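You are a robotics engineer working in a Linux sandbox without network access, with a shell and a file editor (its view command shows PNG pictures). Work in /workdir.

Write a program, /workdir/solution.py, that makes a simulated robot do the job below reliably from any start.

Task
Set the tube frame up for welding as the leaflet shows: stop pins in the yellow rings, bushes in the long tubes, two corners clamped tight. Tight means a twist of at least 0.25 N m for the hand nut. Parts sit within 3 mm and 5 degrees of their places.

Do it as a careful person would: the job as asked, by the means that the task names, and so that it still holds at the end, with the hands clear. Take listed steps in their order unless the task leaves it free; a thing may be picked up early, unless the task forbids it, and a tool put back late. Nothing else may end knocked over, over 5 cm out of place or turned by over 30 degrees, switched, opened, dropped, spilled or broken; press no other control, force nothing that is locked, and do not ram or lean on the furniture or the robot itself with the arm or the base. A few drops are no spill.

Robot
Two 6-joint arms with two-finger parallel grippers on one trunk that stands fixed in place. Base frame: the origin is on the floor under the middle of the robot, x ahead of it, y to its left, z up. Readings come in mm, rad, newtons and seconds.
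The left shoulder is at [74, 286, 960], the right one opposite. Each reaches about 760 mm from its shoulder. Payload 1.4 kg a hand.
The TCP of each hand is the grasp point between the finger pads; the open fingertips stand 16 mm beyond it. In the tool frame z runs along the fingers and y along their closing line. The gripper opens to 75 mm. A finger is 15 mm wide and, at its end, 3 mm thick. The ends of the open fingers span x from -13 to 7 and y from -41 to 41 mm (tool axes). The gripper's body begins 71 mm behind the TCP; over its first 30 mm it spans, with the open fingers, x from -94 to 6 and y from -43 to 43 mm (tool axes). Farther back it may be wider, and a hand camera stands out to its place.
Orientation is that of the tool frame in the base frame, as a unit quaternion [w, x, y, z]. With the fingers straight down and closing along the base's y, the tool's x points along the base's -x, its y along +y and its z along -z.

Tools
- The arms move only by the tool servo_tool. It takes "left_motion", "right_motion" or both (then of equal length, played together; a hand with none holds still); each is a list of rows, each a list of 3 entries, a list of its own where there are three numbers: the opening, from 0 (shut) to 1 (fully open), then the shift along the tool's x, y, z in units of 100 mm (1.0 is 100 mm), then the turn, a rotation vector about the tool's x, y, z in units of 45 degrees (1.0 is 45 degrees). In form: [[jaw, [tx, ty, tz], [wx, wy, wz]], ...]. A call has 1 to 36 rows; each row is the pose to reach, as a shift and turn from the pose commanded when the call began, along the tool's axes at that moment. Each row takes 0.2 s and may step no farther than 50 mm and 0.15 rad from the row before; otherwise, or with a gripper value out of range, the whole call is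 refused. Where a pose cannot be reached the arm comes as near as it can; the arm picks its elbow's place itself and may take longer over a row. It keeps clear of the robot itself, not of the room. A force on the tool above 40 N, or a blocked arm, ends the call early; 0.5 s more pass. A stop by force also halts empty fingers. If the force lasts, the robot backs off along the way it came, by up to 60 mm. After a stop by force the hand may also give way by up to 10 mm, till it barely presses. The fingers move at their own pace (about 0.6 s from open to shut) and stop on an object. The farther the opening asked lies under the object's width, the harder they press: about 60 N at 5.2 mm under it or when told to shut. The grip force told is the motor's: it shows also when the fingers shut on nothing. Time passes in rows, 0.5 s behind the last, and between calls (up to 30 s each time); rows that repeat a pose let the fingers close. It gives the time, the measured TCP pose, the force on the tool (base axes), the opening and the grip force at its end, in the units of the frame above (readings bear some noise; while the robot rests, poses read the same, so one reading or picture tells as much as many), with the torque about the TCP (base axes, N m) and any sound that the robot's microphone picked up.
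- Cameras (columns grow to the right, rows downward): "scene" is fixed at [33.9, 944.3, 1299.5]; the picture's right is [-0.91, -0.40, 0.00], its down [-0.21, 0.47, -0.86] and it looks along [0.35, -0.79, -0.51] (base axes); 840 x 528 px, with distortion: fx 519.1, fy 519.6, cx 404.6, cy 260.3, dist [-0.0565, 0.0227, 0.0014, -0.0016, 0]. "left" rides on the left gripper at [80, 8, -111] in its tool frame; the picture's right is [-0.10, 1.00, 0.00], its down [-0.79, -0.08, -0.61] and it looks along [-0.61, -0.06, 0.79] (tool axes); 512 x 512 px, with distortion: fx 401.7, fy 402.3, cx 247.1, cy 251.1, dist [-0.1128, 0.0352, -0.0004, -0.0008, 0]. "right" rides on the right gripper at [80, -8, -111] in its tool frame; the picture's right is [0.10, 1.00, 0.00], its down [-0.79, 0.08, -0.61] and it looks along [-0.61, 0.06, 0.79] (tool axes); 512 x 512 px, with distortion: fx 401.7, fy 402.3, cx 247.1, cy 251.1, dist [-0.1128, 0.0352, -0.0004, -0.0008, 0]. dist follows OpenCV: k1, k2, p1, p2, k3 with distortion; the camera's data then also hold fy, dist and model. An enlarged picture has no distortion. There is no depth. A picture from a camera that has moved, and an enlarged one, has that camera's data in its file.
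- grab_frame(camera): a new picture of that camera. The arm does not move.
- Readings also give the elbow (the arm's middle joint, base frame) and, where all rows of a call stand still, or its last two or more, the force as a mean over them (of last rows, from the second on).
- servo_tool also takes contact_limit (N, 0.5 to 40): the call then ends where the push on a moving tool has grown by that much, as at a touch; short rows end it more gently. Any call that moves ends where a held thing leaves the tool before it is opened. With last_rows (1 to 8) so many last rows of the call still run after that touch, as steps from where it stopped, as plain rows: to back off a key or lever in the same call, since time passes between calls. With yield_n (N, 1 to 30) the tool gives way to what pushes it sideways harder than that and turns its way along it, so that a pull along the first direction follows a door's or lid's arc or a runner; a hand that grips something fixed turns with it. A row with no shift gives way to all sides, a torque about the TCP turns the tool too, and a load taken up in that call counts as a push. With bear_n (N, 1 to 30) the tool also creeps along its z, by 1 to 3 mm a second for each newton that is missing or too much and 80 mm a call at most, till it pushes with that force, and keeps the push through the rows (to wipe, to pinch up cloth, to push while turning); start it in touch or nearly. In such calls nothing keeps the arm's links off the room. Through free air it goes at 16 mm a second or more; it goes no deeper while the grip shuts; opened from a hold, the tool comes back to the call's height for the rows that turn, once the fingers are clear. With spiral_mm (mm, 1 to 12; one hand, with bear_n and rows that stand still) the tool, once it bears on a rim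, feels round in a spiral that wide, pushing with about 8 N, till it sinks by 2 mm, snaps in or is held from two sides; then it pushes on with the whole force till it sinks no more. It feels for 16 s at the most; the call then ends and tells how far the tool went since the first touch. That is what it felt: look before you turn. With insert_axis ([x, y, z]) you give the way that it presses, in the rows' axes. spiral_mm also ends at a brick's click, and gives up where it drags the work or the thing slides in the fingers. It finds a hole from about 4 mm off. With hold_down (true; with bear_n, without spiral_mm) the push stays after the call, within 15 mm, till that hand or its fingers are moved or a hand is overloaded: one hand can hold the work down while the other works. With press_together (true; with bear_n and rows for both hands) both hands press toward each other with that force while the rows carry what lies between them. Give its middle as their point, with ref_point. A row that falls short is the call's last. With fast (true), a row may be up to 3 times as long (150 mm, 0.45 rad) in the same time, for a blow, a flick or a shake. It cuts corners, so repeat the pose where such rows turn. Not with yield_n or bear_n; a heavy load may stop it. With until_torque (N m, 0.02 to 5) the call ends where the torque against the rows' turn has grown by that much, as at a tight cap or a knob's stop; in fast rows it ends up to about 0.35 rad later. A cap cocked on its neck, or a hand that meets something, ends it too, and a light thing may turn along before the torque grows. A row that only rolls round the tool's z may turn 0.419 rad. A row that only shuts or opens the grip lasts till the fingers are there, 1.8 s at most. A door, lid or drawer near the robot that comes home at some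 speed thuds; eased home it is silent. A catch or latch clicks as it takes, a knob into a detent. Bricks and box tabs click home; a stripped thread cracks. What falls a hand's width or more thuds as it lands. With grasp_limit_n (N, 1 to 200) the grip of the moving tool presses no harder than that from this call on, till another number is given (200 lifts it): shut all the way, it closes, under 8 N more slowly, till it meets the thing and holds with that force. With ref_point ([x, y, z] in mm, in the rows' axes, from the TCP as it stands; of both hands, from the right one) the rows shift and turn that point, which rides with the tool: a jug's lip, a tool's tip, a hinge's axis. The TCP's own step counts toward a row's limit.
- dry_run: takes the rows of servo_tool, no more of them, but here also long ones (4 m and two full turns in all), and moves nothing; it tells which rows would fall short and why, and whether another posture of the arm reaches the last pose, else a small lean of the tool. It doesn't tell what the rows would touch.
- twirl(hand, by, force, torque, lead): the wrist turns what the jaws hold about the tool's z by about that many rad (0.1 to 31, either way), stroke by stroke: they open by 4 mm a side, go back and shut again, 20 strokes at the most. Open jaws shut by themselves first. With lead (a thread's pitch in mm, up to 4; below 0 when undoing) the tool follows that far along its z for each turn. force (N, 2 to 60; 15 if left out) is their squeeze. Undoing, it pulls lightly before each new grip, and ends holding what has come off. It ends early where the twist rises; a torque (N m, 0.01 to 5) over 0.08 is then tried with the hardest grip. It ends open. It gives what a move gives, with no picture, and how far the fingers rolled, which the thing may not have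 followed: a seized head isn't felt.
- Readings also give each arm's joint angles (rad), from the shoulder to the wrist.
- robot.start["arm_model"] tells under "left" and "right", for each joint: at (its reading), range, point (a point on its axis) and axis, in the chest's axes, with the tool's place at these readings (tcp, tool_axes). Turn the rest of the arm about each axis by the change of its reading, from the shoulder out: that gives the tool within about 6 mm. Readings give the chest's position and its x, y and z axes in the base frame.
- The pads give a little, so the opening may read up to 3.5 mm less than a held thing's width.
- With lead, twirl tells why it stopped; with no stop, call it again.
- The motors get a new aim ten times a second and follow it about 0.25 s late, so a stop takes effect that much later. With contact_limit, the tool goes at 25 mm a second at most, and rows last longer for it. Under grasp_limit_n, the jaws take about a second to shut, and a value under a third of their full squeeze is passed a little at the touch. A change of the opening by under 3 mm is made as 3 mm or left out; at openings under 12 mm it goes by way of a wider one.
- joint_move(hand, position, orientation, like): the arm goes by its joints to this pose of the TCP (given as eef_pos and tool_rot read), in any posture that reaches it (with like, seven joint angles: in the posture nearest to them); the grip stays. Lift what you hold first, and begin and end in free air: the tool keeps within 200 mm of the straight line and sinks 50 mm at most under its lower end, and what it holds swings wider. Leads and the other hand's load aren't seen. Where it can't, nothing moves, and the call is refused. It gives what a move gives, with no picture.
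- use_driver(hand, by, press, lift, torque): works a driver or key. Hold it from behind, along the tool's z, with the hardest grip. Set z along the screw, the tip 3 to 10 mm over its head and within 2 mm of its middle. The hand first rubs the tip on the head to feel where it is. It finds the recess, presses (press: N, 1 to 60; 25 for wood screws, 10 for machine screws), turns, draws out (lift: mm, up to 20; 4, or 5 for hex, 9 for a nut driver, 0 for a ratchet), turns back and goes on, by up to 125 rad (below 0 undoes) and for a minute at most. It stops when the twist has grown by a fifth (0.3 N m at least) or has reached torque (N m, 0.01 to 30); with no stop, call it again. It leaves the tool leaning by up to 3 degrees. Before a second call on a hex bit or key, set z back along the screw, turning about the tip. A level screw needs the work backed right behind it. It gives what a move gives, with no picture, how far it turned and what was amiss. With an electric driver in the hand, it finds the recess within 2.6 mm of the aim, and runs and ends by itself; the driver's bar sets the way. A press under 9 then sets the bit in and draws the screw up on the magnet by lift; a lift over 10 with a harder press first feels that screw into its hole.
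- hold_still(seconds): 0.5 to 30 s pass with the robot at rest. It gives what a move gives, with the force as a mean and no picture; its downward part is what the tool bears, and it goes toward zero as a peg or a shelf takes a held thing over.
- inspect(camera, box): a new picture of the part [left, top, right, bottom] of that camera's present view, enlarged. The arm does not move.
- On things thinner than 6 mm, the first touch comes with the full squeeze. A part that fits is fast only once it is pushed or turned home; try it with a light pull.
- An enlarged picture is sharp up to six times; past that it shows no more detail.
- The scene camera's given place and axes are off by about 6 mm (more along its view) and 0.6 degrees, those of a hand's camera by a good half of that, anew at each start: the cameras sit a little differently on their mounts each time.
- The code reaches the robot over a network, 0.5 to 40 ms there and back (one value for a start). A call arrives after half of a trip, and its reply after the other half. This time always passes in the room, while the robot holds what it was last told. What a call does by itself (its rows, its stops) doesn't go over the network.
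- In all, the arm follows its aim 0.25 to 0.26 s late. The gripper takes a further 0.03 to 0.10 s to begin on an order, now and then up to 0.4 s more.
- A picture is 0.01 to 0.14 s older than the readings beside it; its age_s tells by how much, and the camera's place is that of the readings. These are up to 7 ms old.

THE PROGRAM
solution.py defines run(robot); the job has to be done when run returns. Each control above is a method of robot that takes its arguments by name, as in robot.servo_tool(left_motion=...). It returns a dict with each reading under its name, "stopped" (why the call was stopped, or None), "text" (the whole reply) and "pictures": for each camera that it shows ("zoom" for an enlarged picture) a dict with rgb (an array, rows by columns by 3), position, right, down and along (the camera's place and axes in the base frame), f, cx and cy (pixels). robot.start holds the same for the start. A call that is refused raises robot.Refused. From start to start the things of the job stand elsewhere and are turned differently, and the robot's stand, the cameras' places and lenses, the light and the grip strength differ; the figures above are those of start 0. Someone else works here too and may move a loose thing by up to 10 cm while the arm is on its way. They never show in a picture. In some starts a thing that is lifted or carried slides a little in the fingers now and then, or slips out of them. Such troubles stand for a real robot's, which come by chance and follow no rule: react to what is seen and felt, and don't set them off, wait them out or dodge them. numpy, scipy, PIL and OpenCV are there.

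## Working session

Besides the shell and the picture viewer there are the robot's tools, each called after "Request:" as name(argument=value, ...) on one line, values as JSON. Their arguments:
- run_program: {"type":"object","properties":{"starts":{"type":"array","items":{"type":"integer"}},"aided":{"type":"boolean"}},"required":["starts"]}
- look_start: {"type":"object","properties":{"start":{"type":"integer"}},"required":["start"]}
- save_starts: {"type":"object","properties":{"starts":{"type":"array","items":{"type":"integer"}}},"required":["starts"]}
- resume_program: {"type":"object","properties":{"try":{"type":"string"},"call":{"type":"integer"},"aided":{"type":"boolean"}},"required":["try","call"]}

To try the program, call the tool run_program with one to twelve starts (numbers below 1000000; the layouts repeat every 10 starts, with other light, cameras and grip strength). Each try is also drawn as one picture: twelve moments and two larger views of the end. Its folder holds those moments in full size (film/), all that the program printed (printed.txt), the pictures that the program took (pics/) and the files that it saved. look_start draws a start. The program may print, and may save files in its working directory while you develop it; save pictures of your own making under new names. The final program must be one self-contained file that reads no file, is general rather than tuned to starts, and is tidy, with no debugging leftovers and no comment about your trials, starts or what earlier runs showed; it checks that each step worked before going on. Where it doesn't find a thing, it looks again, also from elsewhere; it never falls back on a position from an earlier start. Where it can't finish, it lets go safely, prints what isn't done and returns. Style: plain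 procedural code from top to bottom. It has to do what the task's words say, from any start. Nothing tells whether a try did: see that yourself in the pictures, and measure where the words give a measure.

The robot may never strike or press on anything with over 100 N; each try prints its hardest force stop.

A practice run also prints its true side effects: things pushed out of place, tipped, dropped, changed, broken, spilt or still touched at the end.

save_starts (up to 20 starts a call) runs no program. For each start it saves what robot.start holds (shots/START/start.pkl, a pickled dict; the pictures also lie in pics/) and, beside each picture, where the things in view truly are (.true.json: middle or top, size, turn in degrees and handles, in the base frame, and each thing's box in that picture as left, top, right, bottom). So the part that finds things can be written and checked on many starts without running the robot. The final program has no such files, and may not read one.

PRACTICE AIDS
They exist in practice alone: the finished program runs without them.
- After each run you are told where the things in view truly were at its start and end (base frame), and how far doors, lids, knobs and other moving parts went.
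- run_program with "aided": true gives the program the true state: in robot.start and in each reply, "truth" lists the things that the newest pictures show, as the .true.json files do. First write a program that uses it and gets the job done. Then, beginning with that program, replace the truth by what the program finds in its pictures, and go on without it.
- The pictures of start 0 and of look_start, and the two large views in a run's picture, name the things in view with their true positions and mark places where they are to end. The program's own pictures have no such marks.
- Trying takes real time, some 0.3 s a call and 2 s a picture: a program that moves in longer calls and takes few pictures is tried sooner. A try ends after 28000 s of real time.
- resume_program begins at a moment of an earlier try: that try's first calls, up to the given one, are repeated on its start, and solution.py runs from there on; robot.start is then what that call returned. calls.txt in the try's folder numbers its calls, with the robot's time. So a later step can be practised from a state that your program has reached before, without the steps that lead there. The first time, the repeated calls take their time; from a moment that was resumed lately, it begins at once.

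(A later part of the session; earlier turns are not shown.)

```bash
cd /workdir; cat src/p7*.py src/p9*.py
```

```text
# ---------------------------------------------------------------- moving the arms

def note(reply):
    """Keep the readings, with those of the joints and of the tool merged into one set of joint angles."""
    for hand in SIDE:
        q = np.array(reply[hand + '_joint angles'])[[0, 1, 3, 4, 5, 6]]
        if hand == 'left':
            q = q * [-1, 1, 1, 1, -1, -1] + [0, 0, 0, 0, np.pi, 0]
        tool = shift(reply[hand + '_eef_pos'])
        tool[:3, :3] = Rotation.from_quat(np.roll(reply[hand + '_tool_rot'], -1)).as_matrix()
        noise = np.array([0.2, 0.2, 0.2, 0.001, 0.001, 0.001]) / 0.0007
        miss, effect = step_of(inverse(shoulder(hand) @ chain(q)[-1]) @ tool) / noise, slopes(q) / noise[:, None]
        STATE[hand].update(read=q + np.linalg.solve(effect.T @ effect + np.eye(6), effect.T @ miss),
                           width=reply[hand + '_width'], torque=np.array(reply[hand + '_ft_torque']))


def drive(hand):
    return np.tanh((STATE[hand]['command'] - STATE[hand]['read']) / 0.003)


def tool_now(hand):
    return true_tool(hand, STATE[hand]['read'], drive(hand))


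def jump(hand, q):
    """Go to q by the joints. After a stop this also makes the arm's command known again."""
    T = shoulder(hand) @ chain(q)[-1]
    note(STATE['robot'].joint_move(hand=hand, position=T[:3, 3].tolist(),
                                   orientation=np.roll(Rotation.from_matrix(T[:3, :3]).as_quat(), 1).tolist()))
    STATE[hand].update(command=q, lost=False)


def play(hand, commands, **limits):
    """Send one row for each set of joint angles. A stop is an error unless limits asked for one."""
    arm = STATE[hand]
    steps = step_of(inverse(chain(arm['command'])[-1]) @ chain(commands)[-1])
    rows = [[arm['jaw'] / 75, (step[:3] / 100).tolist(), (step[3:] / (45 * DEG)).tolist()] for step in steps]
    reply = STATE['robot'].servo_tool(**{hand + '_motion': rows}, **limits)
    note(reply)
    log_move(hand, commands, reply)  # DBG
    arm['command'] = commands[-1]
    if reply['stopped']:
        arm.update(command=arm['read'], lost=True)
        if not limits:
            raise RuntimeError(f"the {hand} arm stopped: {reply['stopped']}")
    return reply['stopped']


def set_jaw(hand, opening):
    STATE[hand]['jaw'] = min(opening, 75)
    play(hand, np.array([STATE[hand]['command']] * 2))


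def steer(hand, path, pace=1.0, **limits):
    """Make the motors follow the path, starting and ending gently. The command leads each of them by what it
    lately lagged in that direction. Gives the way in which each joint moved last."""
    arm = STATE[hand]
    last, way, commands = arm['read'], np.zeros(6), [arm['command']]
    for q in path:
        moved = abs(q - last) > 0.25 * DEG
        way, last = np.where(moved, np.sign(q - last), way), np.where(moved, q, last)
        commands.append(q + np.select([way > 0, way < 0], arm['leads'], arm['command'] - arm['read']))
    commands = np.clip(commands, np.maximum(LOWEST + 0.01, [-9, -9, ELBOW_CRANK + 0.1, -9, -9, -9]), HIGHEST - 0.01)
    tools = chain(commands)[-1]
    steps = step_of(inverse(tools[:-1]) @ tools[1:])
    efforts = np.max([length(steps[:, :3]) / 44, length(steps[:, 3:]) / 0.135,
                      abs(np.diff(commands, axis=0)).max(1) / 0.16], 0)
    ends = np.r_[0, np.cumsum(efforts / pace + 1e-9)]
    pieces = int(ends[-1] / min(30, 19 / pace)) + 1
    count = int(ends[-1] / pieces) + 4
    speeds = np.minimum(1, np.minimum(np.arange(1, count + 1) / 2, np.arange(count, 0, -1) / 4))
    for piece in range(pieces):
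        at = (piece + np.cumsum(speeds) / speeds.sum()) * ends[-1] / pieces
        if play(hand, np.stack([np.interp(at, ends, column) for column in commands.T], 1), **limits):
            break
    return way


def learn_leads(hand, way, share, spill):
    """After a move through free air, take up a share of the lag that was not foreseen; spill is the share that
    goes to the other direction, as after a change of place or load."""
    arm = STATE[hand]
    news = np.select([way > 0, way < 0], arm['command'] - arm['read'] - arm['leads']).clip(-2 * DEG, 2 * DEG)
    arm['leads'] = arm['leads'] + news * np.where([way > 0, way < 0], share, spill)
    half = np.clip((arm['leads'][0] - arm['leads'][1]) / 2, 0.5 * FRICTION_LAG, 1.5 * FRICTION_LAG)
    arm['leads'] = np.where([way < 0, way > 0], arm['leads'][::-1] + [2 * half, -2 * half], arm['leads'])


def line(start, end):
    step = step_of(inverse(start) @ end)
    return start @ pose_of(np.linspace(0, 1, int(length(step * [1, 1, 1, 100, 100, 100])) + 3)[1:, None] * step)


def glide(hand, stations, pace=0.25, point=10 * Z, **limits):
    """Move straight through the stations. A joint with next to no way to go would stick, so it is left where it
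    is and the others make up for it at the given point of the tool."""
    arm, stations = STATE[hand], [tool_now(hand), *stations]
    poses = np.concatenate([line(start, end) for start, end in zip(stations, stations[1:])])
    path = joints_for(hand, poses, drive(hand))
    moving = abs(path - arm['read']).max(0) > 0.7 * DEG
    if not moving.any():
        return np.zeros(6)
    way = np.where(moving, np.sign(path[-1] - arm['read']), drive(hand))
    path = np.where(moving, path, arm['read'])
    weights = np.array([1, 1, 1, 30, 30, 30])
    for q, pose in zip(path, poses):
        miss = step_of(inverse(true_tool(hand, q, way) @ shift(point)) @ pose @ shift(point)) * weights
        effect = slopes(q)[:, moving]
        effect[:3] += np.cross(effect[3:].T, point).T
        effect *= weights[:, None]
        q[moving] += np.linalg.solve(effect.T @ effect + 400 * np.eye(moving.sum()), effect.T @ miss)
    return steer(hand, path, pace, **limits)


def rise(hand, height):
    way = glide(hand, [shift(height * Z) @ tool_now(hand)], 0.4)
    if STATE[hand]['lost']:
        jump(hand, STATE[hand]['read'])
    elif height > 25:
        learn_leads(hand, way, 0.6, 0.5)


def hand_points(hand):
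    """Points on the hand and on what it holds, in the tool's frame."""
    arm, held = STATE[hand], STATE[hand]['held']
    points = [BODY, finger_points(max(arm['width'], arm['jaw']), 0)]
    return np.vstack(points + ([carry(arm['grip'], part_points(held['kind']))] if held else []))


def travel(hand, goal, jaw=None):
    """Go to the joint angles in an arch over everything, once the other arm is out of the way."""
    arm, other = STATE[hand], STATE[[name for name in SIDE if name != hand][0]]
    if not other['parked']:
        park(other['name'])
    arm['jaw'] = arm['jaw'] if jaw is None else min(jaw, 75)
    heights, points = widen(height_map(STATE['things'], [arm['held']]), 18), hand_points(hand)
    share = np.linspace(0, 1, 61)[:, None]
    tools = true_tool(hand, arm['read'] + share * (goal - arm['read']))
    inward = (arm_base(hand, arm['errors'])[:3, 3] - tools[:, :3, 3]) * [1, 1, 0]
    routes = []
    for pull in (0, -50, 40, 90, 150):
        pulled = shift(inward / length(inward)[:, None] * pull * np.sin(np.pi * share)) @ tools
        lift = overlap(heights, pulled, points, 15).clip(0)
        lift = np.minimum(np.maximum.accumulate(lift), np.maximum.accumulate(lift[::-1])[::-1])
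        way = np.r_[0, np.cumsum(length(np.diff(pulled[:, :3, 3], axis=0)))]
        lift = np.maximum(0, (lift - 0.8 * np.maximum(0, abs(way - way[:, None]) - 10)).max(1))
        over = shift(lift[:, None] * Z) @ pulled
        path = joints_for(hand, np.concatenate([line(tools[0], over[0]), over, line(over[-1], tools[-1])]))
        reached = true_tool(hand, joints_for(hand, over).clip(LOWEST + 0.02, HIGHEST - 0.02))
        faults = overlap(heights, reached, points, 10).clip(0) + crowding(hand, reached)
        routes.append((lift.max() + 0.5 * abs(pull) + 20 * faults.max(), path))
    path = min(routes, key=lambda route: route[0])[1]
    arm['parked'] = False
    way = steer(hand, path + np.linspace(0, 1, len(path))[:, None] * (goal - path[-1]), 0.7 if arm['held'] else 1.0)
    if abs(arm['command'] - arm['read']).max() > 5 * DEG:
        jump(hand, goal)
    else:
        learn_leads(hand, way, 0.5, 0.4)


def polar(hand, degrees, radius, height, tilt):
    """Joint angles for a hand that points outward from its shoulder, turned by the degrees to its own side."""
    return unchain(spin(Z, degrees * DEG * SIDE[hand]) @ downward([radius, 0, height - 960], 0, tilt * DEG))


def park(hand):
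    travel(hand, polar(hand, 55, 270, 1000, 3))
    STATE[hand]['parked'] = True


# ---------------------------------------------------------------- taking and setting parts

def hover(hand, tool, points, least):
    """Joint angles above the tool pose, clear of everything. The wrist stands a little off, so that it has to
    move on the way down and cannot stick beside its aim."""
    heights = widen(height_map(STATE['things'], [STATE[hand]['held']]), 18)
    q = joints_for(hand, shift(max(least, overlap(heights, tool, points, 16)) * Z) @ tool)
    return q + np.where(q >= joints_for(hand, tool), 1, -1) * [0, 0, 0, 0, 1.7 * DEG, 1.7 * DEG]


def aim(hand, gate, point, tolerance):
    """Come down to the gate pose until the readings put the point there: each try teaches the next its lags."""
    arm = STATE[hand]
    above = joints_for(hand, shift(22 * Z) @ gate)
    above += np.sign(arm['read'] - joints_for(hand, gate)) * [0, 0, 0, 0, 1.7 * DEG, 1.7 * DEG]
    for attempt in range(6):
        learn_leads(hand, glide(hand, [gate], 0.3, point), 0.75, 0)
        miss = carry(tool_now(hand), [point])[0] - carry(gate, [point])[0]
        miss[:2] -= miss[2] * swing(hand, point)[:2] / swing(hand, point)[2]
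        say('aim', off(hand, gate, point), length(miss[:2]), (arm['command'] - arm['read']) / DEG)  # DBG
        if length(miss[:2]) < tolerance * (1 + attempt / 6) and abs(miss[2]) < 3 or attempt == 5:
            return
        steer(hand, np.linspace(arm['read'], np.r_[arm['read'][0], above[1:]], 12)[1:], 0.5)


def swing(hand, point):
    """How the point of the tool moves with the shoulder's second joint, per rad."""
    effect = slopes(STATE[hand]['read'])[:, 1]
    return tool_now(hand)[:3, :3] @ (effect[:3] + np.cross(effect[3:], point))


def as_arm_sees(view):
    """Takes poses found in the view into the frame in which the arm's model places the tool."""
    return true_tool(view['hand'], view['q'], view['drive']) @ mount(view['hand']) @ inverse(view['camera'])


def centred(kind, grip):
    """The part's pose in the tool's frame once the fingers have squared it between them."""
    across = Y * np.sign(grip[1, 1])
    if SHAPES[kind]['period'] == 0:
        across = grip[1, :3] * [1, 1, 0] / length(grip[1, :2])
    grip = turn(np.cross(grip[:3, :3] @ across, Y)) @ grip
    grip[1, 3] = 0
    return grip


def take(thing, move):
    """Look at the part once more and grasp it. False if it is not where it was, or not in the hand after."""
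    hand, kind = move['hand'], thing['kind']
    arm, width, tool = STATE[hand], GRIPS[kind][0], move['taken'] @ move['grasp']
    opening = width + 2 * move['gaps'][0]
    travel(hand, hover(hand, tool, np.vstack([BODY, finger_points(opening, 0)]), 35), opening)
    view = look(hand)
    score, T = locate([view], kind, [(0, thing['T'])], 9, height_map(STATE['things'], [thing]))
    change = T @ inverse(thing['T'])
    say('seen', kind, score, step_of(inverse(thing['T']) @ T)[3:] / DEG, T[:3, 3] - thing['T'][:3, 3])  # DBG
    if score < 0.3:
        return False
    thing['T'] = T
    taken = as_arm_sees(view) @ change @ move['taken']
    tool = taken @ move['grasp']
    glide(hand, [shift(24 * Z) @ tool, tool])
    say('at grasp', off(hand, tool))  # DBG
    set_jaw(hand, 0)
    say('closed', arm['width'], off(hand, tool))  # DBG
    if not -4.5 < arm['width'] - width < 2:
        set_jaw(hand, opening)
        rise(hand, 40)
        return False
    arm.update(held=thing, grip=centred(kind, inverse(tool_now(hand)) @ taken))
    rise(hand, 30)
    return True


def feel_grip(hand, view):
    """Correct the held part's pose in the hand by the view."""
    arm = STATE[hand]
    kind, tool = arm['held']['kind'], view['camera'] @ inverse(mount(hand))
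    T = tool @ arm['grip']
    frame = shift(carry(tool, [10 * Z])[0]) @ turn(step_of(tool)[3:])
    T = refine(view, kind, T, frame, [1.0, 0.6, 1.0, 0.005, 0.02, 0.005], None, (8, 5, 3, 2, 2))
    say('grip', match(view, kind, tool @ arm['grip'])[0], match(view, kind, T), step_of(inverse(frame) @ T @ inverse(tool @ arm['grip']) @ frame) / [1, 1, 1, DEG, DEG, DEG])  # DBG
    arm['grip'] = inverse(tool) @ T


def depth_of(kind, place):
    """How far the part slides into or onto something until it rests at the place."""
    if 'shank' in SHAPES[kind] and place[2, 2] > 0.9:
        return SHAPES[kind]['shank']
    if length(place[:2, 3] - STUDS[:, :2]).min() < 5:
        return STUD_TOP - place[2, 3] + SHAPES[kind]['rests'][0][1]
    return 0


def put(move):
    """Set the held part down at its place. False if it would not go in."""
    hand = move['hand']
    arm = STATE[hand]
    thing, kind = arm['held'], arm['held']['kind']
    depth = depth_of(kind, move['place'])
    for attempt in range(4):
        travel(hand, hover(hand, move['left'] @ inverse(arm['grip']), hand_points(hand), depth + 18))
        view = look(hand)
        feel_grip(hand, view)
        tool = as_arm_sees(view) @ move['left'] @ inverse(arm['grip'])
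        foot = carry(arm['grip'], [-SHAPES[kind]['rests'][0][1] * Z])[0]
        first = depth - 10 if depth > 12 else -2
        glide(hand, [shift((depth + 4) * Z) @ tool, shift(first * Z) @ tool], 0.2, foot)
        say('entered', off(hand, shift(first * Z) @ tool, foot), (arm['command'] - arm['read']) / DEG)  # DBG
        short = (tool_now(hand) - tool)[2, 3]
        if depth > 12 and short < first + 4:
            glide(hand, [shift(-(short + 2) * Z) @ tool_now(hand)], 0.2, foot)
            say('seated', off(hand, tool, foot), (arm['command'] - arm['read']) / DEG)  # DBG
            short = (tool_now(hand) - tool)[2, 3]
        if short < 4:
            thing['T'], arm['held'] = move['place'], None
            set_jaw(hand, GRIPS[kind][0] + 2 * move['gaps'][1])
            say('released', off(hand, tool, foot))  # DBG
            rise(hand, 35)
            return True
        rise(hand, 20 + depth - short)
    return False


def goals_of(kind):
    if kind == 'pin':
        return [shift(hole + 1.5 * Z) for hole in GRID[RINGED]]
    if kind == 'long tube':
        return [spin(Z, angle) @ shift([0, 75, 12.5]) for angle in (np.pi / 2, -np.pi / 2)]
    if kind == 'short tube':
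        return [spin(Z, angle) @ shift([0, 125, 12.5]) for angle in (0, np.pi)]
    if kind == 'bush':
        return [shift(tube['T'][:3, 3] * [1, 1, 0] + 21 * Z) for tube in STATE['things'] if tube['kind'] == 'long tube']
    return [shift(stud + {'bar': 32, 'washer': 43.5, 'nut': 75}[kind] * Z) @ spin(Z, np.pi / 4) for stud in STUDS]


def set_all(kind):
    for _ in range(4 * PARTS[kind]):
        things = [thing for thing in STATE['things'] if thing['kind'] == kind]
        goals = [goal for goal in goals_of(kind)
                 if not any(thing['placed'] and length((thing['T'] - goal)[:2, 3]) < 20 for thing in things)]
        if not goals:
            return
        checkpoint(kind)  # DBG
        loose = [thing for thing in things if not thing['placed']]
        for thorough in (False, True):
            moves = [(move, thing) for thing in loose for move in [plan_move(thing, goals, thorough)] if move]
            if moves and min(move['cost'] for move, _ in moves) < 3.5:
                break
        move, thing = min(moves, key=lambda pair: pair[0]['cost'])
        say('MOVE', kind, thing['T'][:2, 3], move['place'][:2, 3], describe(move))  # DBG
        if take(thing, move):
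            if not put(move):
                raise RuntimeError('no way in')
            thing['placed'] = move['final']
            look(move['hand'])  # DBG


def assemble():
    for kind in ('pin', 'long tube', 'short tube', 'bush', 'bar', 'washer', 'nut'):
        set_all(kind)


def run(robot):
    STATE.clear()
    STATE.update(robot=robot, floor=shift([0, 0, -770]), things=[], eyes=[np.zeros(3)])
    for hand in SIDE:
        STATE[hand] = dict(name=hand, errors=ERROR_MEAN.copy(), sightings=[], jaw=75, held=None, parked=True,
                           leads=np.outer([1, -1], FRICTION_LAG))
    note(robot.start)
    take_stock()
    assemble()
```

```bash
cd /workdir; cat src/p2*.py src/p3*.py
```

```text
# ---------------------------------------------------------------- shapes

TABLE = -36.0
GRID = np.array([(x, y, 0) for x in range(-100, 101, 50) for y in range(-150, 151, 50)], float)
RINGED = np.array([(abs(x), abs(y)) in ((50, 150), (100, 100)) for x, y, _ in GRID])
STUDS = np.array([(50, -100, 0), (-50, 100, 0)], float)
STUD_TOP = 60.0
BRIGHT = np.ones(3) / 3


def circle(radius, z, count=32):
    angle = np.arange(count) * 2 * np.pi / count
    return np.stack([radius * np.cos(angle), radius * np.sin(angle), np.full(count, float(z))], 1)


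def lathe(*profile):
    return np.vstack([circle(radius, z) for radius, z in profile])


def box(xs, ys, zs):
    return np.array(list(itertools.product(xs, ys, zs)), float)


def tube_shape(half, holed):
    """A mitred square tube along x, its long side towards +y. Faces run anticlockwise seen from outside."""
    top = np.array([(half, 12.5, 12.5), (-half, 12.5, 12.5), (25 - half, -12.5, 12.5), (half - 25, -12.5, 12.5)])
    bottom = top * [1, 1, -1]
    faces = [(top, Z), (np.array([top[1], top[0], bottom[0], bottom[1]]), Y),
             (np.array([top[3], top[2], bottom[2], bottom[3]]), -Y)]
    faces += [(circle(8, 12.5)[::-1], Z)] * holed
    return dict(solids=[np.vstack([top, bottom])], faces=faces, tint=None, hue=None, period=360,
                rests=[(0, 12.5), (90, 12.5), (-90, 12.5)])


def nut_solids():
    lobe = lathe((8, -3), (8, 13), (7, 14)) + [13, 0, 0]
    return [lathe((11, -15), (11, -3)), lathe((18.3, -3), (18.3, 13), (12, 15))] + list(
        carry(spin(Z, np.arange(6) * np.pi / 3), lobe))


def leaflet_shape():
    edge, rise = box((0,), (-211, 211), (0,)), np.array([150, 0, 260])
    strips = [np.vstack([edge + rise * k / 20, edge + rise * (k + 1) / 20]) for k in range(20)]
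    return dict(solids=strips, seen=[np.vstack([edge, edge + rise])], faces=[], tint=BRIGHT, period=360, rests=[(0, 6)])


# solids are convex; tint weighs the colours so that the part stands out from its surroundings; faces are brighter
# than what borders them when they look up; rests are (roll in degrees, height of the origin); period is the turn,
# in degrees, after which the upright part looks the same; shank is the length that sinks into a hole.
SHAPES = {
    'pin': dict(solids=[lathe((6.4, -20.5), (7.85, -18), (7.85, -1.5)), lathe((12, -1.5), (12, 16.5), (9.5, 20.5))],
                faces=[], tint=-np.array([.15, .25, .6]), hue=None, period=0, shank=19,
                rests=[(0, 20.5), (90, 12), (180, 20.5)]),
    'bush': dict(solids=[lathe((6.4, -19), (7.85, -16.5), (7.85, 4)), lathe((12, 4), (12, 18), (11, 19))],
                 faces=[(circle(4, 19)[::-1], Z)], tint=np.array([.5, .5, -1]), hue=43, period=0, shank=23,
                 rests=[(0, 19), (79, 11), (180, 19)]),
    'washer': dict(solids=[lathe((13, -4.5), (13, 4.5))], tint=None, hue=None, period=0, rests=[(0, 4.5)],
                   faces=[(circle(13, 4.05), Z), (circle(5.2, 4.5)[::-1], Z)]),
    'bar': dict(solids=[box((-50, 50), (-11, 11), (-7, 7))], faces=[(circle(5.6, 7)[::-1], Z)],
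                tint=np.array([1., -1, 0]), hue=22, period=180, rests=[(0, 7), (90, 11)]),
    'nut': dict(solids=nut_solids(), faces=[], tint=np.array([1., -1, 0]), hue=2, period=60,
                rests=[(0, 15), (180, 15)]),
    'long tube': tube_shape(137, True),
    'short tube': tube_shape(87, False),
    'rack': dict(solids=[box((-117, 117), (-45, 45), (-15, 15))], extras=[box((-137, 137), (-13, 13), (-5,))],
                 faces=[], tint=np.array([-1., 0, 1]), hue=213, period=180, rests=[(0, 15)]),
    'leaflet': leaflet_shape(),
}

# A finger's cross-sections from its tip: tool z, its back edge's x, its thickness. Its front edge lies at x = 7.
FINGER = np.array([(16, -5, 3), (9, -13, 3.5), (1, -20, 5), (-12, -30, 6.5), (-31, -45, 13), (-43, -58, 19),
                   (-52, -75, 23), (-56, -95, 24), (-70, -95, 26)], float)


def finger_solids(width):
    slices = [box((back, 7), (width / 2, width / 2 + thick), (z,)) for z, back, thick in FINGER]
    return [np.vstack(pair) * [1, side, 1] for side in (1, -1) for pair in zip(slices, slices[1:])]


# ---------------------------------------------------------------- pictures

def make_view(hand, picture, q, drive, width):
    """A picture without distortion, with the camera's pose and the mask of what the hand itself hides."""
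    rgb = picture['rgb'].astype(np.float32)
    K = np.array([[picture['f'], 0, picture['cx']], [0, picture.get('fy', picture['f']), picture['cy']], [0, 0, 1]])
    free = np.ones(rgb.shape[:2], np.uint8)
    if 'dist' in picture:
        wider = K + [[0, 0, 24], [0, 0, 24], [0, 0, 0]]
        maps = cv2.initUndistortRectifyMap(K, np.array(picture['dist']), None, wider, (560, 560), cv2.CV_32FC1)
        rgb = cv2.remap(rgb, *maps, cv2.INTER_CUBIC, borderMode=cv2.BORDER_REPLICATE)
        free, K = cv2.remap(free, *maps, cv2.INTER_NEAREST), wider
    view = dict(hand=hand, rgb=cv2.GaussianBlur(rgb, (0, 0), 0.7), K=K, q=q, drive=drive, width=width, frame=free)
    place_view(view)
    return view


def place_view(view):
    hand = view['hand']
    view['camera'] = true_tool(hand, view['q'], view['drive']) @ mount(hand)
    hidden = 1 - view['frame']
    for solid in finger_solids(view['width']) + [box((-95, 8), (-65, 65), (-80, -68))]:
        corners = pixels(view, solid, mount(hand))
        cv2.fillConvexPoly(hidden, cv2.convexHull(np.round(corners).astype(np.int32)), 1)
    grow = 2 * round(view['K'][0, 0] / 130) + 1
    view['free'] = 1 - cv2.dilate(hidden, np.ones((grow, grow), np.uint8), borderValue=1)


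def pixels(view, points, camera=None):
    camera = view['camera'] if camera is None else camera
    seen = (points - camera[:3, 3]) @ camera[:3, :3] @ view['K'].T
    return seen[..., :2] / np.maximum(seen[..., 2:], 5)


def on_plane(view, uv, z, camera=None):
    camera = view['camera'] if camera is None else camera
    rays = np.c_[uv, np.ones(len(uv))] @ inverse(view['K']).T @ camera[:3, :3].T
    return camera[:3, 3] + rays * (z - camera[2, 3]) / np.minimum(rays[:, 2:], -1e-3)


def sample(image, uv, mode=cv2.INTER_LINEAR):
    if not uv.size:
        return np.zeros(uv.shape[:-1] + image.shape[2:])
    flat = np.clip(uv, -9, 9999).astype(np.float32).reshape(-1, uv.shape[-2], 2)
    return cv2.remap(image, flat, None, mode).reshape(uv.shape[:-1] + image.shape[2:])


def visible(view, uv):
    return sample(view['free'], uv, cv2.INTER_NEAREST) > 0


def steepest(profiles, offsets, liking=1.0):
    """Where each profile falls most steeply, between its samples, and how steeply."""
    fall = -np.gradient(profiles, offsets, axis=-1)
    best = (fall * liking)[..., 1:-1].argmax(-1)[..., None] + 1
    before, peak, after = (np.take_along_axis(fall, best + k, -1)[..., 0] for k in (-1, 0, 1))
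    between = np.clip(0.5 * (after - before) / np.maximum(2 * peak - before - after, 1e-6), -0.5, 0.5)
    return offsets[best[..., 0]] + between * (offsets[1] - offsets[0]), peak


# ---------------------------------------------------------------- the plate, and the arms' errors from it

def dark_spots(view):
    """Middles of round dark spots, and whether yellow surrounds each."""
    rgb = view['rgb']
    grey = rgb @ BRIGHT
    ground = cv2.morphologyEx(grey, cv2.MORPH_CLOSE, np.ones((51, 51), np.uint8))
    yellow = rgb[..., :2].min(2) - rgb[..., 2] > 0.35 * rgb.max(2) + 10
    spots = []
    for border in cv2.findContours(((grey < 0.6 * ground) & ~yellow).astype(np.uint8), cv2.RETR_LIST,
                                   cv2.CHAIN_APPROX_NONE)[0]:
        area = cv2.contourArea(border)
        if not 50 < area < 4000 or not view['free'][border[:, 0, 1], border[:, 0, 0]].all():
            continue
        (u, v), (wide, high), angle = cv2.fitEllipse(border)
        if abs(area / (np.pi * wide * high / 4) - 1) < 0.08 and min(wide, high) > 0.25 * max(wide, high):
            around = cv2.ellipse2Poly((int(u), int(v)), (int(wide * .7), int(high * .7)), int(angle), 0, 360, 20)
            around = around.clip(0, len(grey) - 1)
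            if not yellow[int(v), int(u)]:
                spots.append((u, v, yellow[around[:, 1], around[:, 0]].mean() > 0.5))
    spots = np.array(spots).reshape(-1, 3)
    return spots[:, :2], spots[:, 2] > 0


def camera_from(view, uv, points, camera, spread):
    """The camera pose that shows the points at uv, and the weight of that finding, about the tool's point."""
    tool = camera @ inverse(mount(view['hand']))
    scale = spread * np.array([1, 1, 1, 0.004, 0.004, 0.004])

    def moved(step):
        return tool @ pose_of(step * scale) @ mount(view['hand'])

    found = least_squares(lambda step: np.r_[(pixels(view, points, moved(step)) - uv).ravel() / 0.25, step],
                          np.zeros(6), loss='soft_l1', f_scale=2)
    return moved(found.x), inverse(found.jac.T @ found.jac) * np.outer(scale, scale)


def match_holes(view):
    """The camera's pose from the plate's holes and rings when the arm's errors are still unknown."""
    uv, ringed = dark_spots(view)
    if ringed.sum() < 2 or len(uv) < 10:
        return None
    spots = on_plane(view, uv, 0)
    steps = (spots[:, None] - spots).reshape(-1, 3)
    steps = steps[abs(length(steps) - 50) < 9]
    if len(steps) < 10:
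        return None
    yaw = np.angle(np.exp(4j * np.arctan2(steps[:, 1], steps[:, 0])).sum()) / 4
    camera = spin(Z, -yaw) @ view['camera']
    camera[2, 3] *= 50 / np.median(length(steps))

    def misses(spots):
        return length(spots[..., None, :] - GRID) + 50 * (ringed[:, None] != RINGED)

    spots = on_plane(view, uv, 0, camera)
    slides = (GRID[RINGED] - spots[ringed, None]).reshape(-1, 3)
    scores = np.maximum(0, 1 - (misses(spots + slides[:, None]).min(2) / 15) ** 2) @ (1 + 2 * ringed)
    camera = shift(slides[np.argmax(scores - length(slides) / 30)]) @ camera
    for tolerance in (14, 8, 4, 2):
        miss = misses(on_plane(view, uv, 0, camera))
        good = miss.min(1) < tolerance
        if good.sum() < 9:
            return None
        camera = camera_from(view, uv[good], GRID[miss.argmin(1)[good]], camera, 30)[0]
    return camera if (good & ringed).sum() >= 2 else None


def measure_holes(view, camera, reach):
    """The exact middles in the picture of the holes and rings that show whole, and which they are."""
    offsets = np.arange(-reach, reach + 0.01, 0.2)
    rim = circle(1, 0)
    radii = np.where(RINGED, 15.5, 8.0)[:, None, None, None] + offsets[:, None]
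    uv = pixels(view, GRID[:, None, None] + rim[:, None] * radii, camera)
    colours = sample(view['rgb'], uv, cv2.INTER_CUBIC)
    found, slope = steepest(np.where(RINGED[:, None, None], colours @ [.5, .5, -1], -colours @ BRIGHT), offsets)
    usable = visible(view, uv).all(2) & (slope > 3)
    basis = np.c_[rim[:, :2], np.ones(len(rim))]
    holes, middles = [], []
    for hole in np.flatnonzero(usable.mean(1) > 0.75):
        weight = usable[hole] * 1.0
        for _ in range(6):
            fit = np.linalg.lstsq(basis * weight[:, None], found[hole] * weight, rcond=None)[0]
            miss = found[hole] - basis @ fit
            weight = usable[hole] / np.sqrt(1 + (miss / 0.2) ** 2)
        if (usable[hole] & (abs(miss) < 0.4)).mean() > 0.75 and abs(fit[2]) < 0.5:
            holes.append(hole)
            middles.append(GRID[hole] + [fit[0], fit[1], 0])
    return pixels(view, np.reshape(middles, (-1, 3)), camera), GRID[holes]


def sight_plate(view, camera, spread):
    """Set the view's camera by the plate's holes. Gives that as evidence on the arm's errors, or None."""
    guess = camera
    for reach in (3.5, 1.6):
        uv, holes = measure_holes(view, camera, reach)
        if len(holes) < 3:
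            return None
        camera, doubt = camera_from(view, uv, holes, guess, 3)
    if np.median(length(pixels(view, holes, camera) - uv)) > 0.6:
        return None
    view['camera'] = camera_from(view, uv, holes, guess, spread)[0]
    doubt = doubt + np.diag([0.3, 0.3, 0.2, 0.0012, 0.0012, 0.0012]) ** 2
    return view['q'], view['drive'], camera, inverse(np.linalg.cholesky(doubt))


def calibrate(hand):
    arm = STATE[hand]
    q, drive, cameras, weights = (np.array(column) for column in zip(*arm['sightings']))
    torques = weight_torques(q)

    def misses(scaled):
        errors = ERROR_MEAN + scaled.reshape(6, 6) * ERROR_SPREAD
        tools = arm_base(hand, errors) @ chain(q + joint_errors(errors, torques, drive))[-1]
        steps = step_of(inverse(tools) @ cameras @ inverse(MOUNT[hand] @ pose_of(errors[4])))
        return np.r_[(weights @ steps[..., None]).ravel(), scaled]

    start = (arm['errors'] - ERROR_MEAN) / np.maximum(ERROR_SPREAD, 1e-9)
    found = least_squares(misses, start.ravel(), loss='soft_l1', f_scale=2.5, ftol=1e-4)
    arm['errors'] = ERROR_MEAN + found.x.reshape(6, 6) * ERROR_SPREAD
    return np.median(abs(found.fun[:-36]))


def rough_plate(views):
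    """The plate's middle from the yellow rings in the views, good to a few centimetres."""
    rings = [on_plane(view, uv[ringed], 0) for view in views for uv, ringed in [dark_spots(view)]]
    rings = np.vstack(rings)
    if len(rings) < 4:
        return None
    middles = (rings[:, None] - GRID[RINGED]).reshape(-1, 3)
    miss = length(rings[:, None] - GRID[RINGED] - middles[:, None, None]).min(2)
    return middles[np.maximum(0, 1 - (miss / 40) ** 2).sum(1).argmax()]


def learn_errors(hand, views):
    sightings = STATE[hand]['sightings']
    for view in sorted(views, key=lambda view: -dark_spots(view)[1].sum()):
        place_view(view)
        camera = match_holes(view)
        sighting = None if camera is None and not sightings else sight_plate(
            view, view['camera'] if camera is None else camera, 3)
        if sighting:
            sightings.append(sighting)
            calibrate(hand)
    for view in views:
        place_view(view)
    return len(sightings) >= 5 and calibrate(hand) < 1.5
```

```bash
cd /workdir; cat src/p4*.py src/p5*.py
```

```text
# ---------------------------------------------------------------- heights of the scene

CORNER, CELLS = np.array([-450.0, -800.0]), (1600, 950)


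def part(kind, T, **more):
    return dict(kind=kind, T=T, placed=False, **more)


def solids_of(thing):
    return [carry(thing['T'], solid) for solid in SHAPES[thing['kind']]['solids']]


def raise_to(heights, solid):
    corners = np.round((solid[:, :2] - CORNER) * 16).astype(np.int32)
    cv2.fillConvexPoly(heights, cv2.convexHull(corners), float(solid[:, 2].max()), shift=4)


def height_map(things, without=()):
    """The height of whatever stands at each square millimetre."""
    solids = [box((-127.5, 127.5), (-177.5, 177.5), (0,))] + [circle(5, STUD_TOP) + stud for stud in STUDS]
    solids.append(carry(STATE['floor'], box((-200, 135), (-400, 400), (868,))))
    for thing in things:
        if not any(thing is other for other in without):
            solids += solids_of(thing) + [carry(thing['T'], extra) for extra in SHAPES[thing['kind']].get('extras', [])]
    heights = np.full(CELLS, TABLE, np.float32)
    for solid in sorted(solids, key=lambda solid: solid[:, 2].max()):
        raise_to(heights, solid)
    return heights


def height_at(heights, points):
    cells = (points[..., :2] - CORNER + 0.5).astype(int)
    return heights[cells[..., 1].clip(0, CELLS[0] - 1), cells[..., 0].clip(0, CELLS[1] - 1)]


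# ---------------------------------------------------------------- finding parts by their outlines

def spread_along(view, loop, spacing):
    """Points at even steps in the picture round a closed loop, and the way the loop runs at each."""
    loop = np.vstack([loop, loop[:1]])
    runs = np.diff(pixels(view, loop), axis=0)
    ends = np.r_[0, np.cumsum(length(runs) + 1e-6)]
    at = np.linspace(0, ends[-1], int(np.clip(ends[-1] / spacing, 10, 160)), endpoint=False) + 0.01
    points = np.stack([np.interp(at, ends, column) for column in loop.T], 1)
    runs = runs[np.searchsorted(ends, at).clip(1, len(runs)) - 1]
    return points, np.stack([runs[:, 1], -runs[:, 0]], 1) / (length(runs)[:, None] + 1e-9)


def outline(view, kind, T, heights=None):
    """Points on the part's edges as the view shows them, their outward normals and the tint that falls there."""
    shape = SHAPES[kind]
    spacing = max(2.5, view['K'][0, 0] * 2.0 / length(T[:3, 3] - view['camera'][:3, 3]))
    found = []
    if shape['tint'] is not None:
        solids = [carry(T, solid) for solid in shape.get('seen', shape['solids'])]
        flats = [pixels(view, solid).astype(np.float32) for solid in solids]
        orders = [cv2.convexHull(flat, returnPoints=False)[:, 0] for flat in flats]
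        for index, (solid, order) in enumerate(zip(solids, orders)):
            points, normals = spread_along(view, solid[order], spacing)
            beside, keep = pixels(view, points) + normals, np.ones(len(points), bool)
            for other in range(len(solids)):
                if other != index:
                    corners = flats[other][orders[other]]
                    runs, to = np.roll(corners, -1, 0) - corners, beside[:, None] - corners
                    keep &= (runs[:, 0] * to[..., 1] - runs[:, 1] * to[..., 0] < 0).any(1)
            found.append((points[keep], normals[keep], np.tile(shape['tint'], (keep.sum(), 1))))
    for loop, normal in shape['faces']:
        if T[2, :3] @ normal > 0.6 and (view['camera'][:3, 3] - T[:3, 3]) @ T[:3, :3] @ normal > 0:
            points, normals = spread_along(view, carry(T, loop), spacing)
            found.append((points, -normals, np.tile(BRIGHT, (len(points), 1))))
    if not found:
        return np.zeros((0, 3)), np.zeros((0, 2)), np.zeros((0, 3)), 0.0
    points, normals, tints = (np.vstack(column) for column in zip(*found))
    keep = visible(view, pixels(view, points)) & ((points - view['camera'][:3, 3]) @ view['camera'][:3, 2] > 30)
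    if heights is not None:
        towards = view['camera'][:3, 3] - points
        sight = points[:, None] + (towards / length(towards)[:, None])[:, None] * np.arange(2, 80, 3)[:, None]
        keep &= (sight[..., 2] > height_at(heights, sight) - 0.5).all(1)
    return points[keep], normals[keep], tints[keep], keep.mean()


def contrast(view, uv, normals, tints, gap):
    """How well the tint drops across the edge at each point: 1 for a clear drop."""
    inner, outer = sample(view['rgb'], uv - gap * normals), sample(view['rgb'], uv + gap * normals)
    return np.clip(((inner - outer) * tints).sum(-1) / (0.13 * (inner + outer) @ BRIGHT + 3), -0.5, 1)


def match(view, kind, T, heights=None):
    """The share of the outline that lies on sharp edges in the view, and the share of it that the view can show."""
    points, normals, tints, shown = outline(view, kind, T, heights)
    if len(points) < 8:
        return 0.0, 0.0
    uv, gap = pixels(view, points), 1.3 * (view['K'][0, 0] / 400) ** 0.5
    return float(np.mean(contrast(view, uv, normals, tints, gap))), shown


def refine(view, kind, T, frame, spread, heights=None, reaches=(5, 3, 2, 2)):
    """Fit the outline to the edges. spread gives the doubt of T along and about the axes of frame."""
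    spread, step, zoom = np.array(spread, float), np.zeros(6), (view['K'][0, 0] / 400) ** 0.7
    start = inverse(frame) @ T
    for reach in reaches:
        points, normals, tints, _ = outline(view, kind, T, heights)
        if len(points) < 8:
            break
        uv, offsets = pixels(view, points), np.linspace(-reach, reach, 21) * zoom
        colours = sample(view['rgb'], uv[:, None] + normals[:, None] * offsets[:, None], cv2.INTER_CUBIC)
        miss, slope = steepest((colours * tints[:, None]).sum(-1), offsets, 1 - 0.5 * (offsets / offsets[-1]) ** 2)
        trust = np.clip(slope * zoom / (0.05 * colours.mean((1, 2)) + 1), 0, 1) ** 2 * min(1, 30 / len(points)) / 0.1
        nudged = carry(frame @ pose_of((step + 0.01 * np.eye(6)) * spread) @ start @ inverse(T), points)
        effect = ((pixels(view, nudged) - uv) * normals).sum(-1).T / 0.01
        change = np.zeros(6)
        for scale in np.array([1, 0.5, 0.3, 0.2, 0.2]) * reach * zoom:
            weight = trust / (1 + ((miss - effect @ change) / scale) ** 2) ** 2
            change = np.linalg.solve((effect.T * weight) @ effect + np.eye(6), effect.T @ (weight * miss) - step)
        step = step + change
        T = frame @ pose_of(step * spread) @ start
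    return T


def radius_of(kind):
    return length(np.vstack(SHAPES[kind]['solids'])[:, :2]).max()


def best_views(views, kind, T, heights, count=3):
    views = [view for view in views if length(view['camera'][:3, 3] - T[:3, 3]) < 700
             and abs(pixels(view, T[None, :3, 3]) - 280).max() < 400]
    worth = np.array([outline(view, kind, T, heights)[3] / length(view['camera'][:3, 3] - T[:3, 3]) ** 2
                      for view in views])
    return [views[index] for index in np.argsort(-worth)[:count] if worth[index] > 0.12 * worth.max()]


def slide(views, kind, T, offsets, step, heights):
    """The best of the poses that the offsets make of T, and how well it fits all the views."""
    total, count = np.zeros(len(offsets)), 10.0
    for view in views:
        points, normals, tints, _ = outline(view, kind, T, heights)
        if len(points):
            every = slice(None, None, 1 + len(points) // 70)
            uv = pixels(view, points[every] + offsets[:, None])
            gap = max(1.5, 0.8 * step * view['K'][0, 0] / length(view['camera'][:3, 3] - T[:3, 3]))
            total += (contrast(view, uv, normals[every], tints[every], gap) * visible(view, uv)).sum(1)
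            count += uv.shape[1]
    return total.max() / count, shift(offsets[total.argmax()]) @ T


def square(radius, step, first=X, second=Y):
    line = np.arange(-round(radius / step), round(radius / step) + 1) * step
    return (line[:, None, None] * first + line[:, None] * second).reshape(-1, 3)


def locate(views, kind, guesses, radius, heights):
    """The part's pose near one of the guesses, each a (bonus, pose), and its score of about 1 for a clear fit."""
    views = best_views(views, kind, guesses[0][1], heights)
    if not views:
        return 0.0, guesses[0][1]
    slid = sorted(((bonus, *slide(views, kind, T, square(radius, 3), 3, heights)) for bonus, T in guesses),
                  key=lambda found: -found[0] - found[1])
    results = []
    for bonus, _, T in slid[:4]:
        round_part = SHAPES[kind]['period'] == 0 and abs(T[2, 2]) > 0.9
        spread = [2.5, 2.5, 0.7, 1e-4, 1e-4, 1e-4 if round_part else 3 / radius_of(kind)]
        fits = [refine(view, kind, T, shift(T[:3, 3]), spread, heights) for view in views]
        scores, shown = np.array([match(view, kind, fit, heights) for view, fit in zip(views, fits)]).T
        best = fits[np.argmax(scores * np.minimum(shown, 0.7) - 0.03 * np.arange(len(fits)))]
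        results.append((bonus + scores @ shown / (shown.sum() + 0.04), bonus, best))
    score, bonus, T = max(results, key=lambda found: found[0])
    return score - bonus, T


def ways_to_rest(kind, spot, yaw, support):
    """Guesses for a part seen at the spot; yaw is known for long parts only. Rare ways have a malus."""
    shape, guesses = SHAPES[kind], []
    rests = shape['rests'] + [(0, shape['rests'][0][1] - shape['shank'])] if 'shank' in shape and support > TABLE \
        else shape['rests']
    for roll, middle in rests:
        if radius_of(kind) > 40:
            yaws = yaw + np.add.outer([0, np.pi][:shape['period'] // 180], np.array([-4, 0, 4]) / radius_of(kind))
        else:
            yaws = np.arange(0, max(shape['period'], 1) if roll % 180 == 0 else 360, 15) * DEG
        bonus = 0 if roll == 0 or ('shank' in shape and roll < 180) else -0.08
        guesses += [(bonus, shift([*spot[:2], support + middle]) @ spin(Z, angle) @ spin(X, roll * DEG))
                    for angle in yaws.ravel()]
    return guesses


def likeness(rgb, seen, kind):
    """How much each cell of a top view, 3 mm wide, looks like the part."""
    shape, grey = SHAPES[kind], rgb @ BRIGHT
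    hue, colourful, _ = cv2.split(cv2.cvtColor(np.maximum(rgb, 1), cv2.COLOR_RGB2HSV))
    if shape['hue'] is not None:
        return np.exp(-(((hue - shape['hue'] + 180) % 360 - 180) / 14) ** 2) * np.clip(colourful * 5 - 1.5, 0, 1)
    kernel = cv2.getStructuringElement(cv2.MORPH_ELLIPSE, (17, 17))
    if kind == 'pin':
        ground = cv2.morphologyEx((grey * seen).astype(np.float32), cv2.MORPH_CLOSE, kernel)
        return np.clip((1 - grey / (ground + 1) - 0.1) / 0.3, 0, 1) * np.clip(4 - colourful * 7, 0, 1)
    ground = cv2.morphologyEx(np.where(seen, grey, 255).astype(np.float32), cv2.MORPH_OPEN, kernel)
    return np.clip((grey / (ground + 1) - 1.05) / 0.25, 0, 1) * np.clip(3 - colourful * 7, 0, 1)


def likely_spots(views, kind, heights, near, within):
    """Places whose look from above resembles the part, the best first, as (spot, yaw, support)."""
    xs, ys = np.arange(-270, 420, 3.0), np.arange(-690, 690, 3.0)
    cells = np.stack(np.broadcast_arrays(xs, ys[:, None], 0.0), -1)
    size, long_part, peaks = int(radius_of(kind) / 3) + 6, radius_of(kind) > 40, []
    for support in (TABLE, 0.0):
        top = support + (24 if 'shank' in SHAPES[kind] else 2 * SHAPES[kind]['rests'][0][1])
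        total, weight = np.zeros(cells.shape[:2]), 0.02
        for view in views:
            uv, ray = pixels(view, cells + top * Z), view['camera'][:3, 3] - cells - top * Z
            seen = visible(view, uv) & (length(ray) < 700)
            if seen.any():
                worth = seen * (300 / length(ray)) ** 3
                total, weight = total + worth * likeness(sample(view['rgb'], uv), seen, kind), weight + worth
        picture = (total / weight).astype(np.float32)
        yaws = np.arange(0, np.pi, 5 / radius_of(kind)) if long_part else np.zeros(1)
        answers = []
        for yaw in yaws:
            stencil = np.zeros((2 * size + 1,) * 2, np.float32)
            corners = carry(spin(Z, yaw), np.vstack(SHAPES[kind]['solids']))[:, :2] / 3 + size
            cv2.fillConvexPoly(stencil, cv2.convexHull(np.round(corners).astype(np.int32)), 1)
            rim = cv2.dilate(stencil, np.ones((9, 9))) - cv2.dilate(stencil, np.ones((3, 3)))
            stencil = stencil / stencil.sum() - 0.7 * rim / rim.sum()
            if kind == 'washer':
                stencil[size - 1:size + 2, size - 1:size + 2] -= 0.5 / 9
            answers.append(cv2.filter2D(picture, -1, stencil))
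        answer = np.max(answers, 0)
        answer *= (abs(height_at(heights, cells) - support) < 8) * (length(cells[..., :2] - near[:2]) < within)
        answer[(cells[..., 0] < -215) | (abs(cells[..., 1]) > 620)] *= 0.4
        for row, column in np.argwhere((answer > 0.1) & (answer == cv2.dilate(answer, np.ones((9, 9))))):
            spot = cells[row, column]
            below = TABLE if support == TABLE else max(height_at(heights, spot + square(9, 9)).clip(max=0))
            peaks.append((answer[row, column], spot, yaws[np.argmax([a[row, column] for a in answers])], below))
    return [peak[1:] for peak in sorted(peaks, key=lambda peak: -peak[0])]


def discover(views, kind, wanted, near, within):
    """Add up to the wanted number of clear finds of this kind to the things. Gives the doubtful ones, best first."""
    things, doubtful = STATE['things'], []
    heights = height_map(things)
    for spot, yaw, support in likely_spots(views, kind, heights, near, within)[:6 * wanted + 14]:
        if height_at(heights, spot) > support + 8:
            continue
        score, T = locate(views, kind, ways_to_rest(kind, spot, yaw, support), 21, heights)
        thing = part(kind, T, score=score)
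        sunk = height_at(heights, T[:3, 3]) - np.vstack(solids_of(thing))[:, 2].min()
        if STATE.get('verbose'): print('   ', kind, round(score, 2), T[:3, 3].round(), round(T[2, 2], 2), round(sunk))  # DBG
        if score < 0.55 or not -4 < sunk < 4 + SHAPES[kind].get('shank', 0):
            continue
        if score < 0.8:
            doubtful.append(thing)
            continue
        things.append(thing)
        heights, wanted = height_map(things), wanted - 1
        if not wanted:
            return []
    return sorted(doubtful, key=lambda thing: -thing['score'])


def find_leaflet(views):
    T = shift([220, 0, TABLE + 6])
    views = best_views(views, 'leaflet', T, None, 6)
    for radius, step, yaws in ((130, 12, np.arange(-28, 29, 4)), (12, 3, np.arange(-3, 4))):
        score, T = max((slide(views, 'leaflet', T @ spin(Z, yaw * DEG), square(radius, step), step, None)
                        for yaw in yaws), key=lambda found: found[0])
    return [part('leaflet', T, score=score)] if score > 0.4 else []
```

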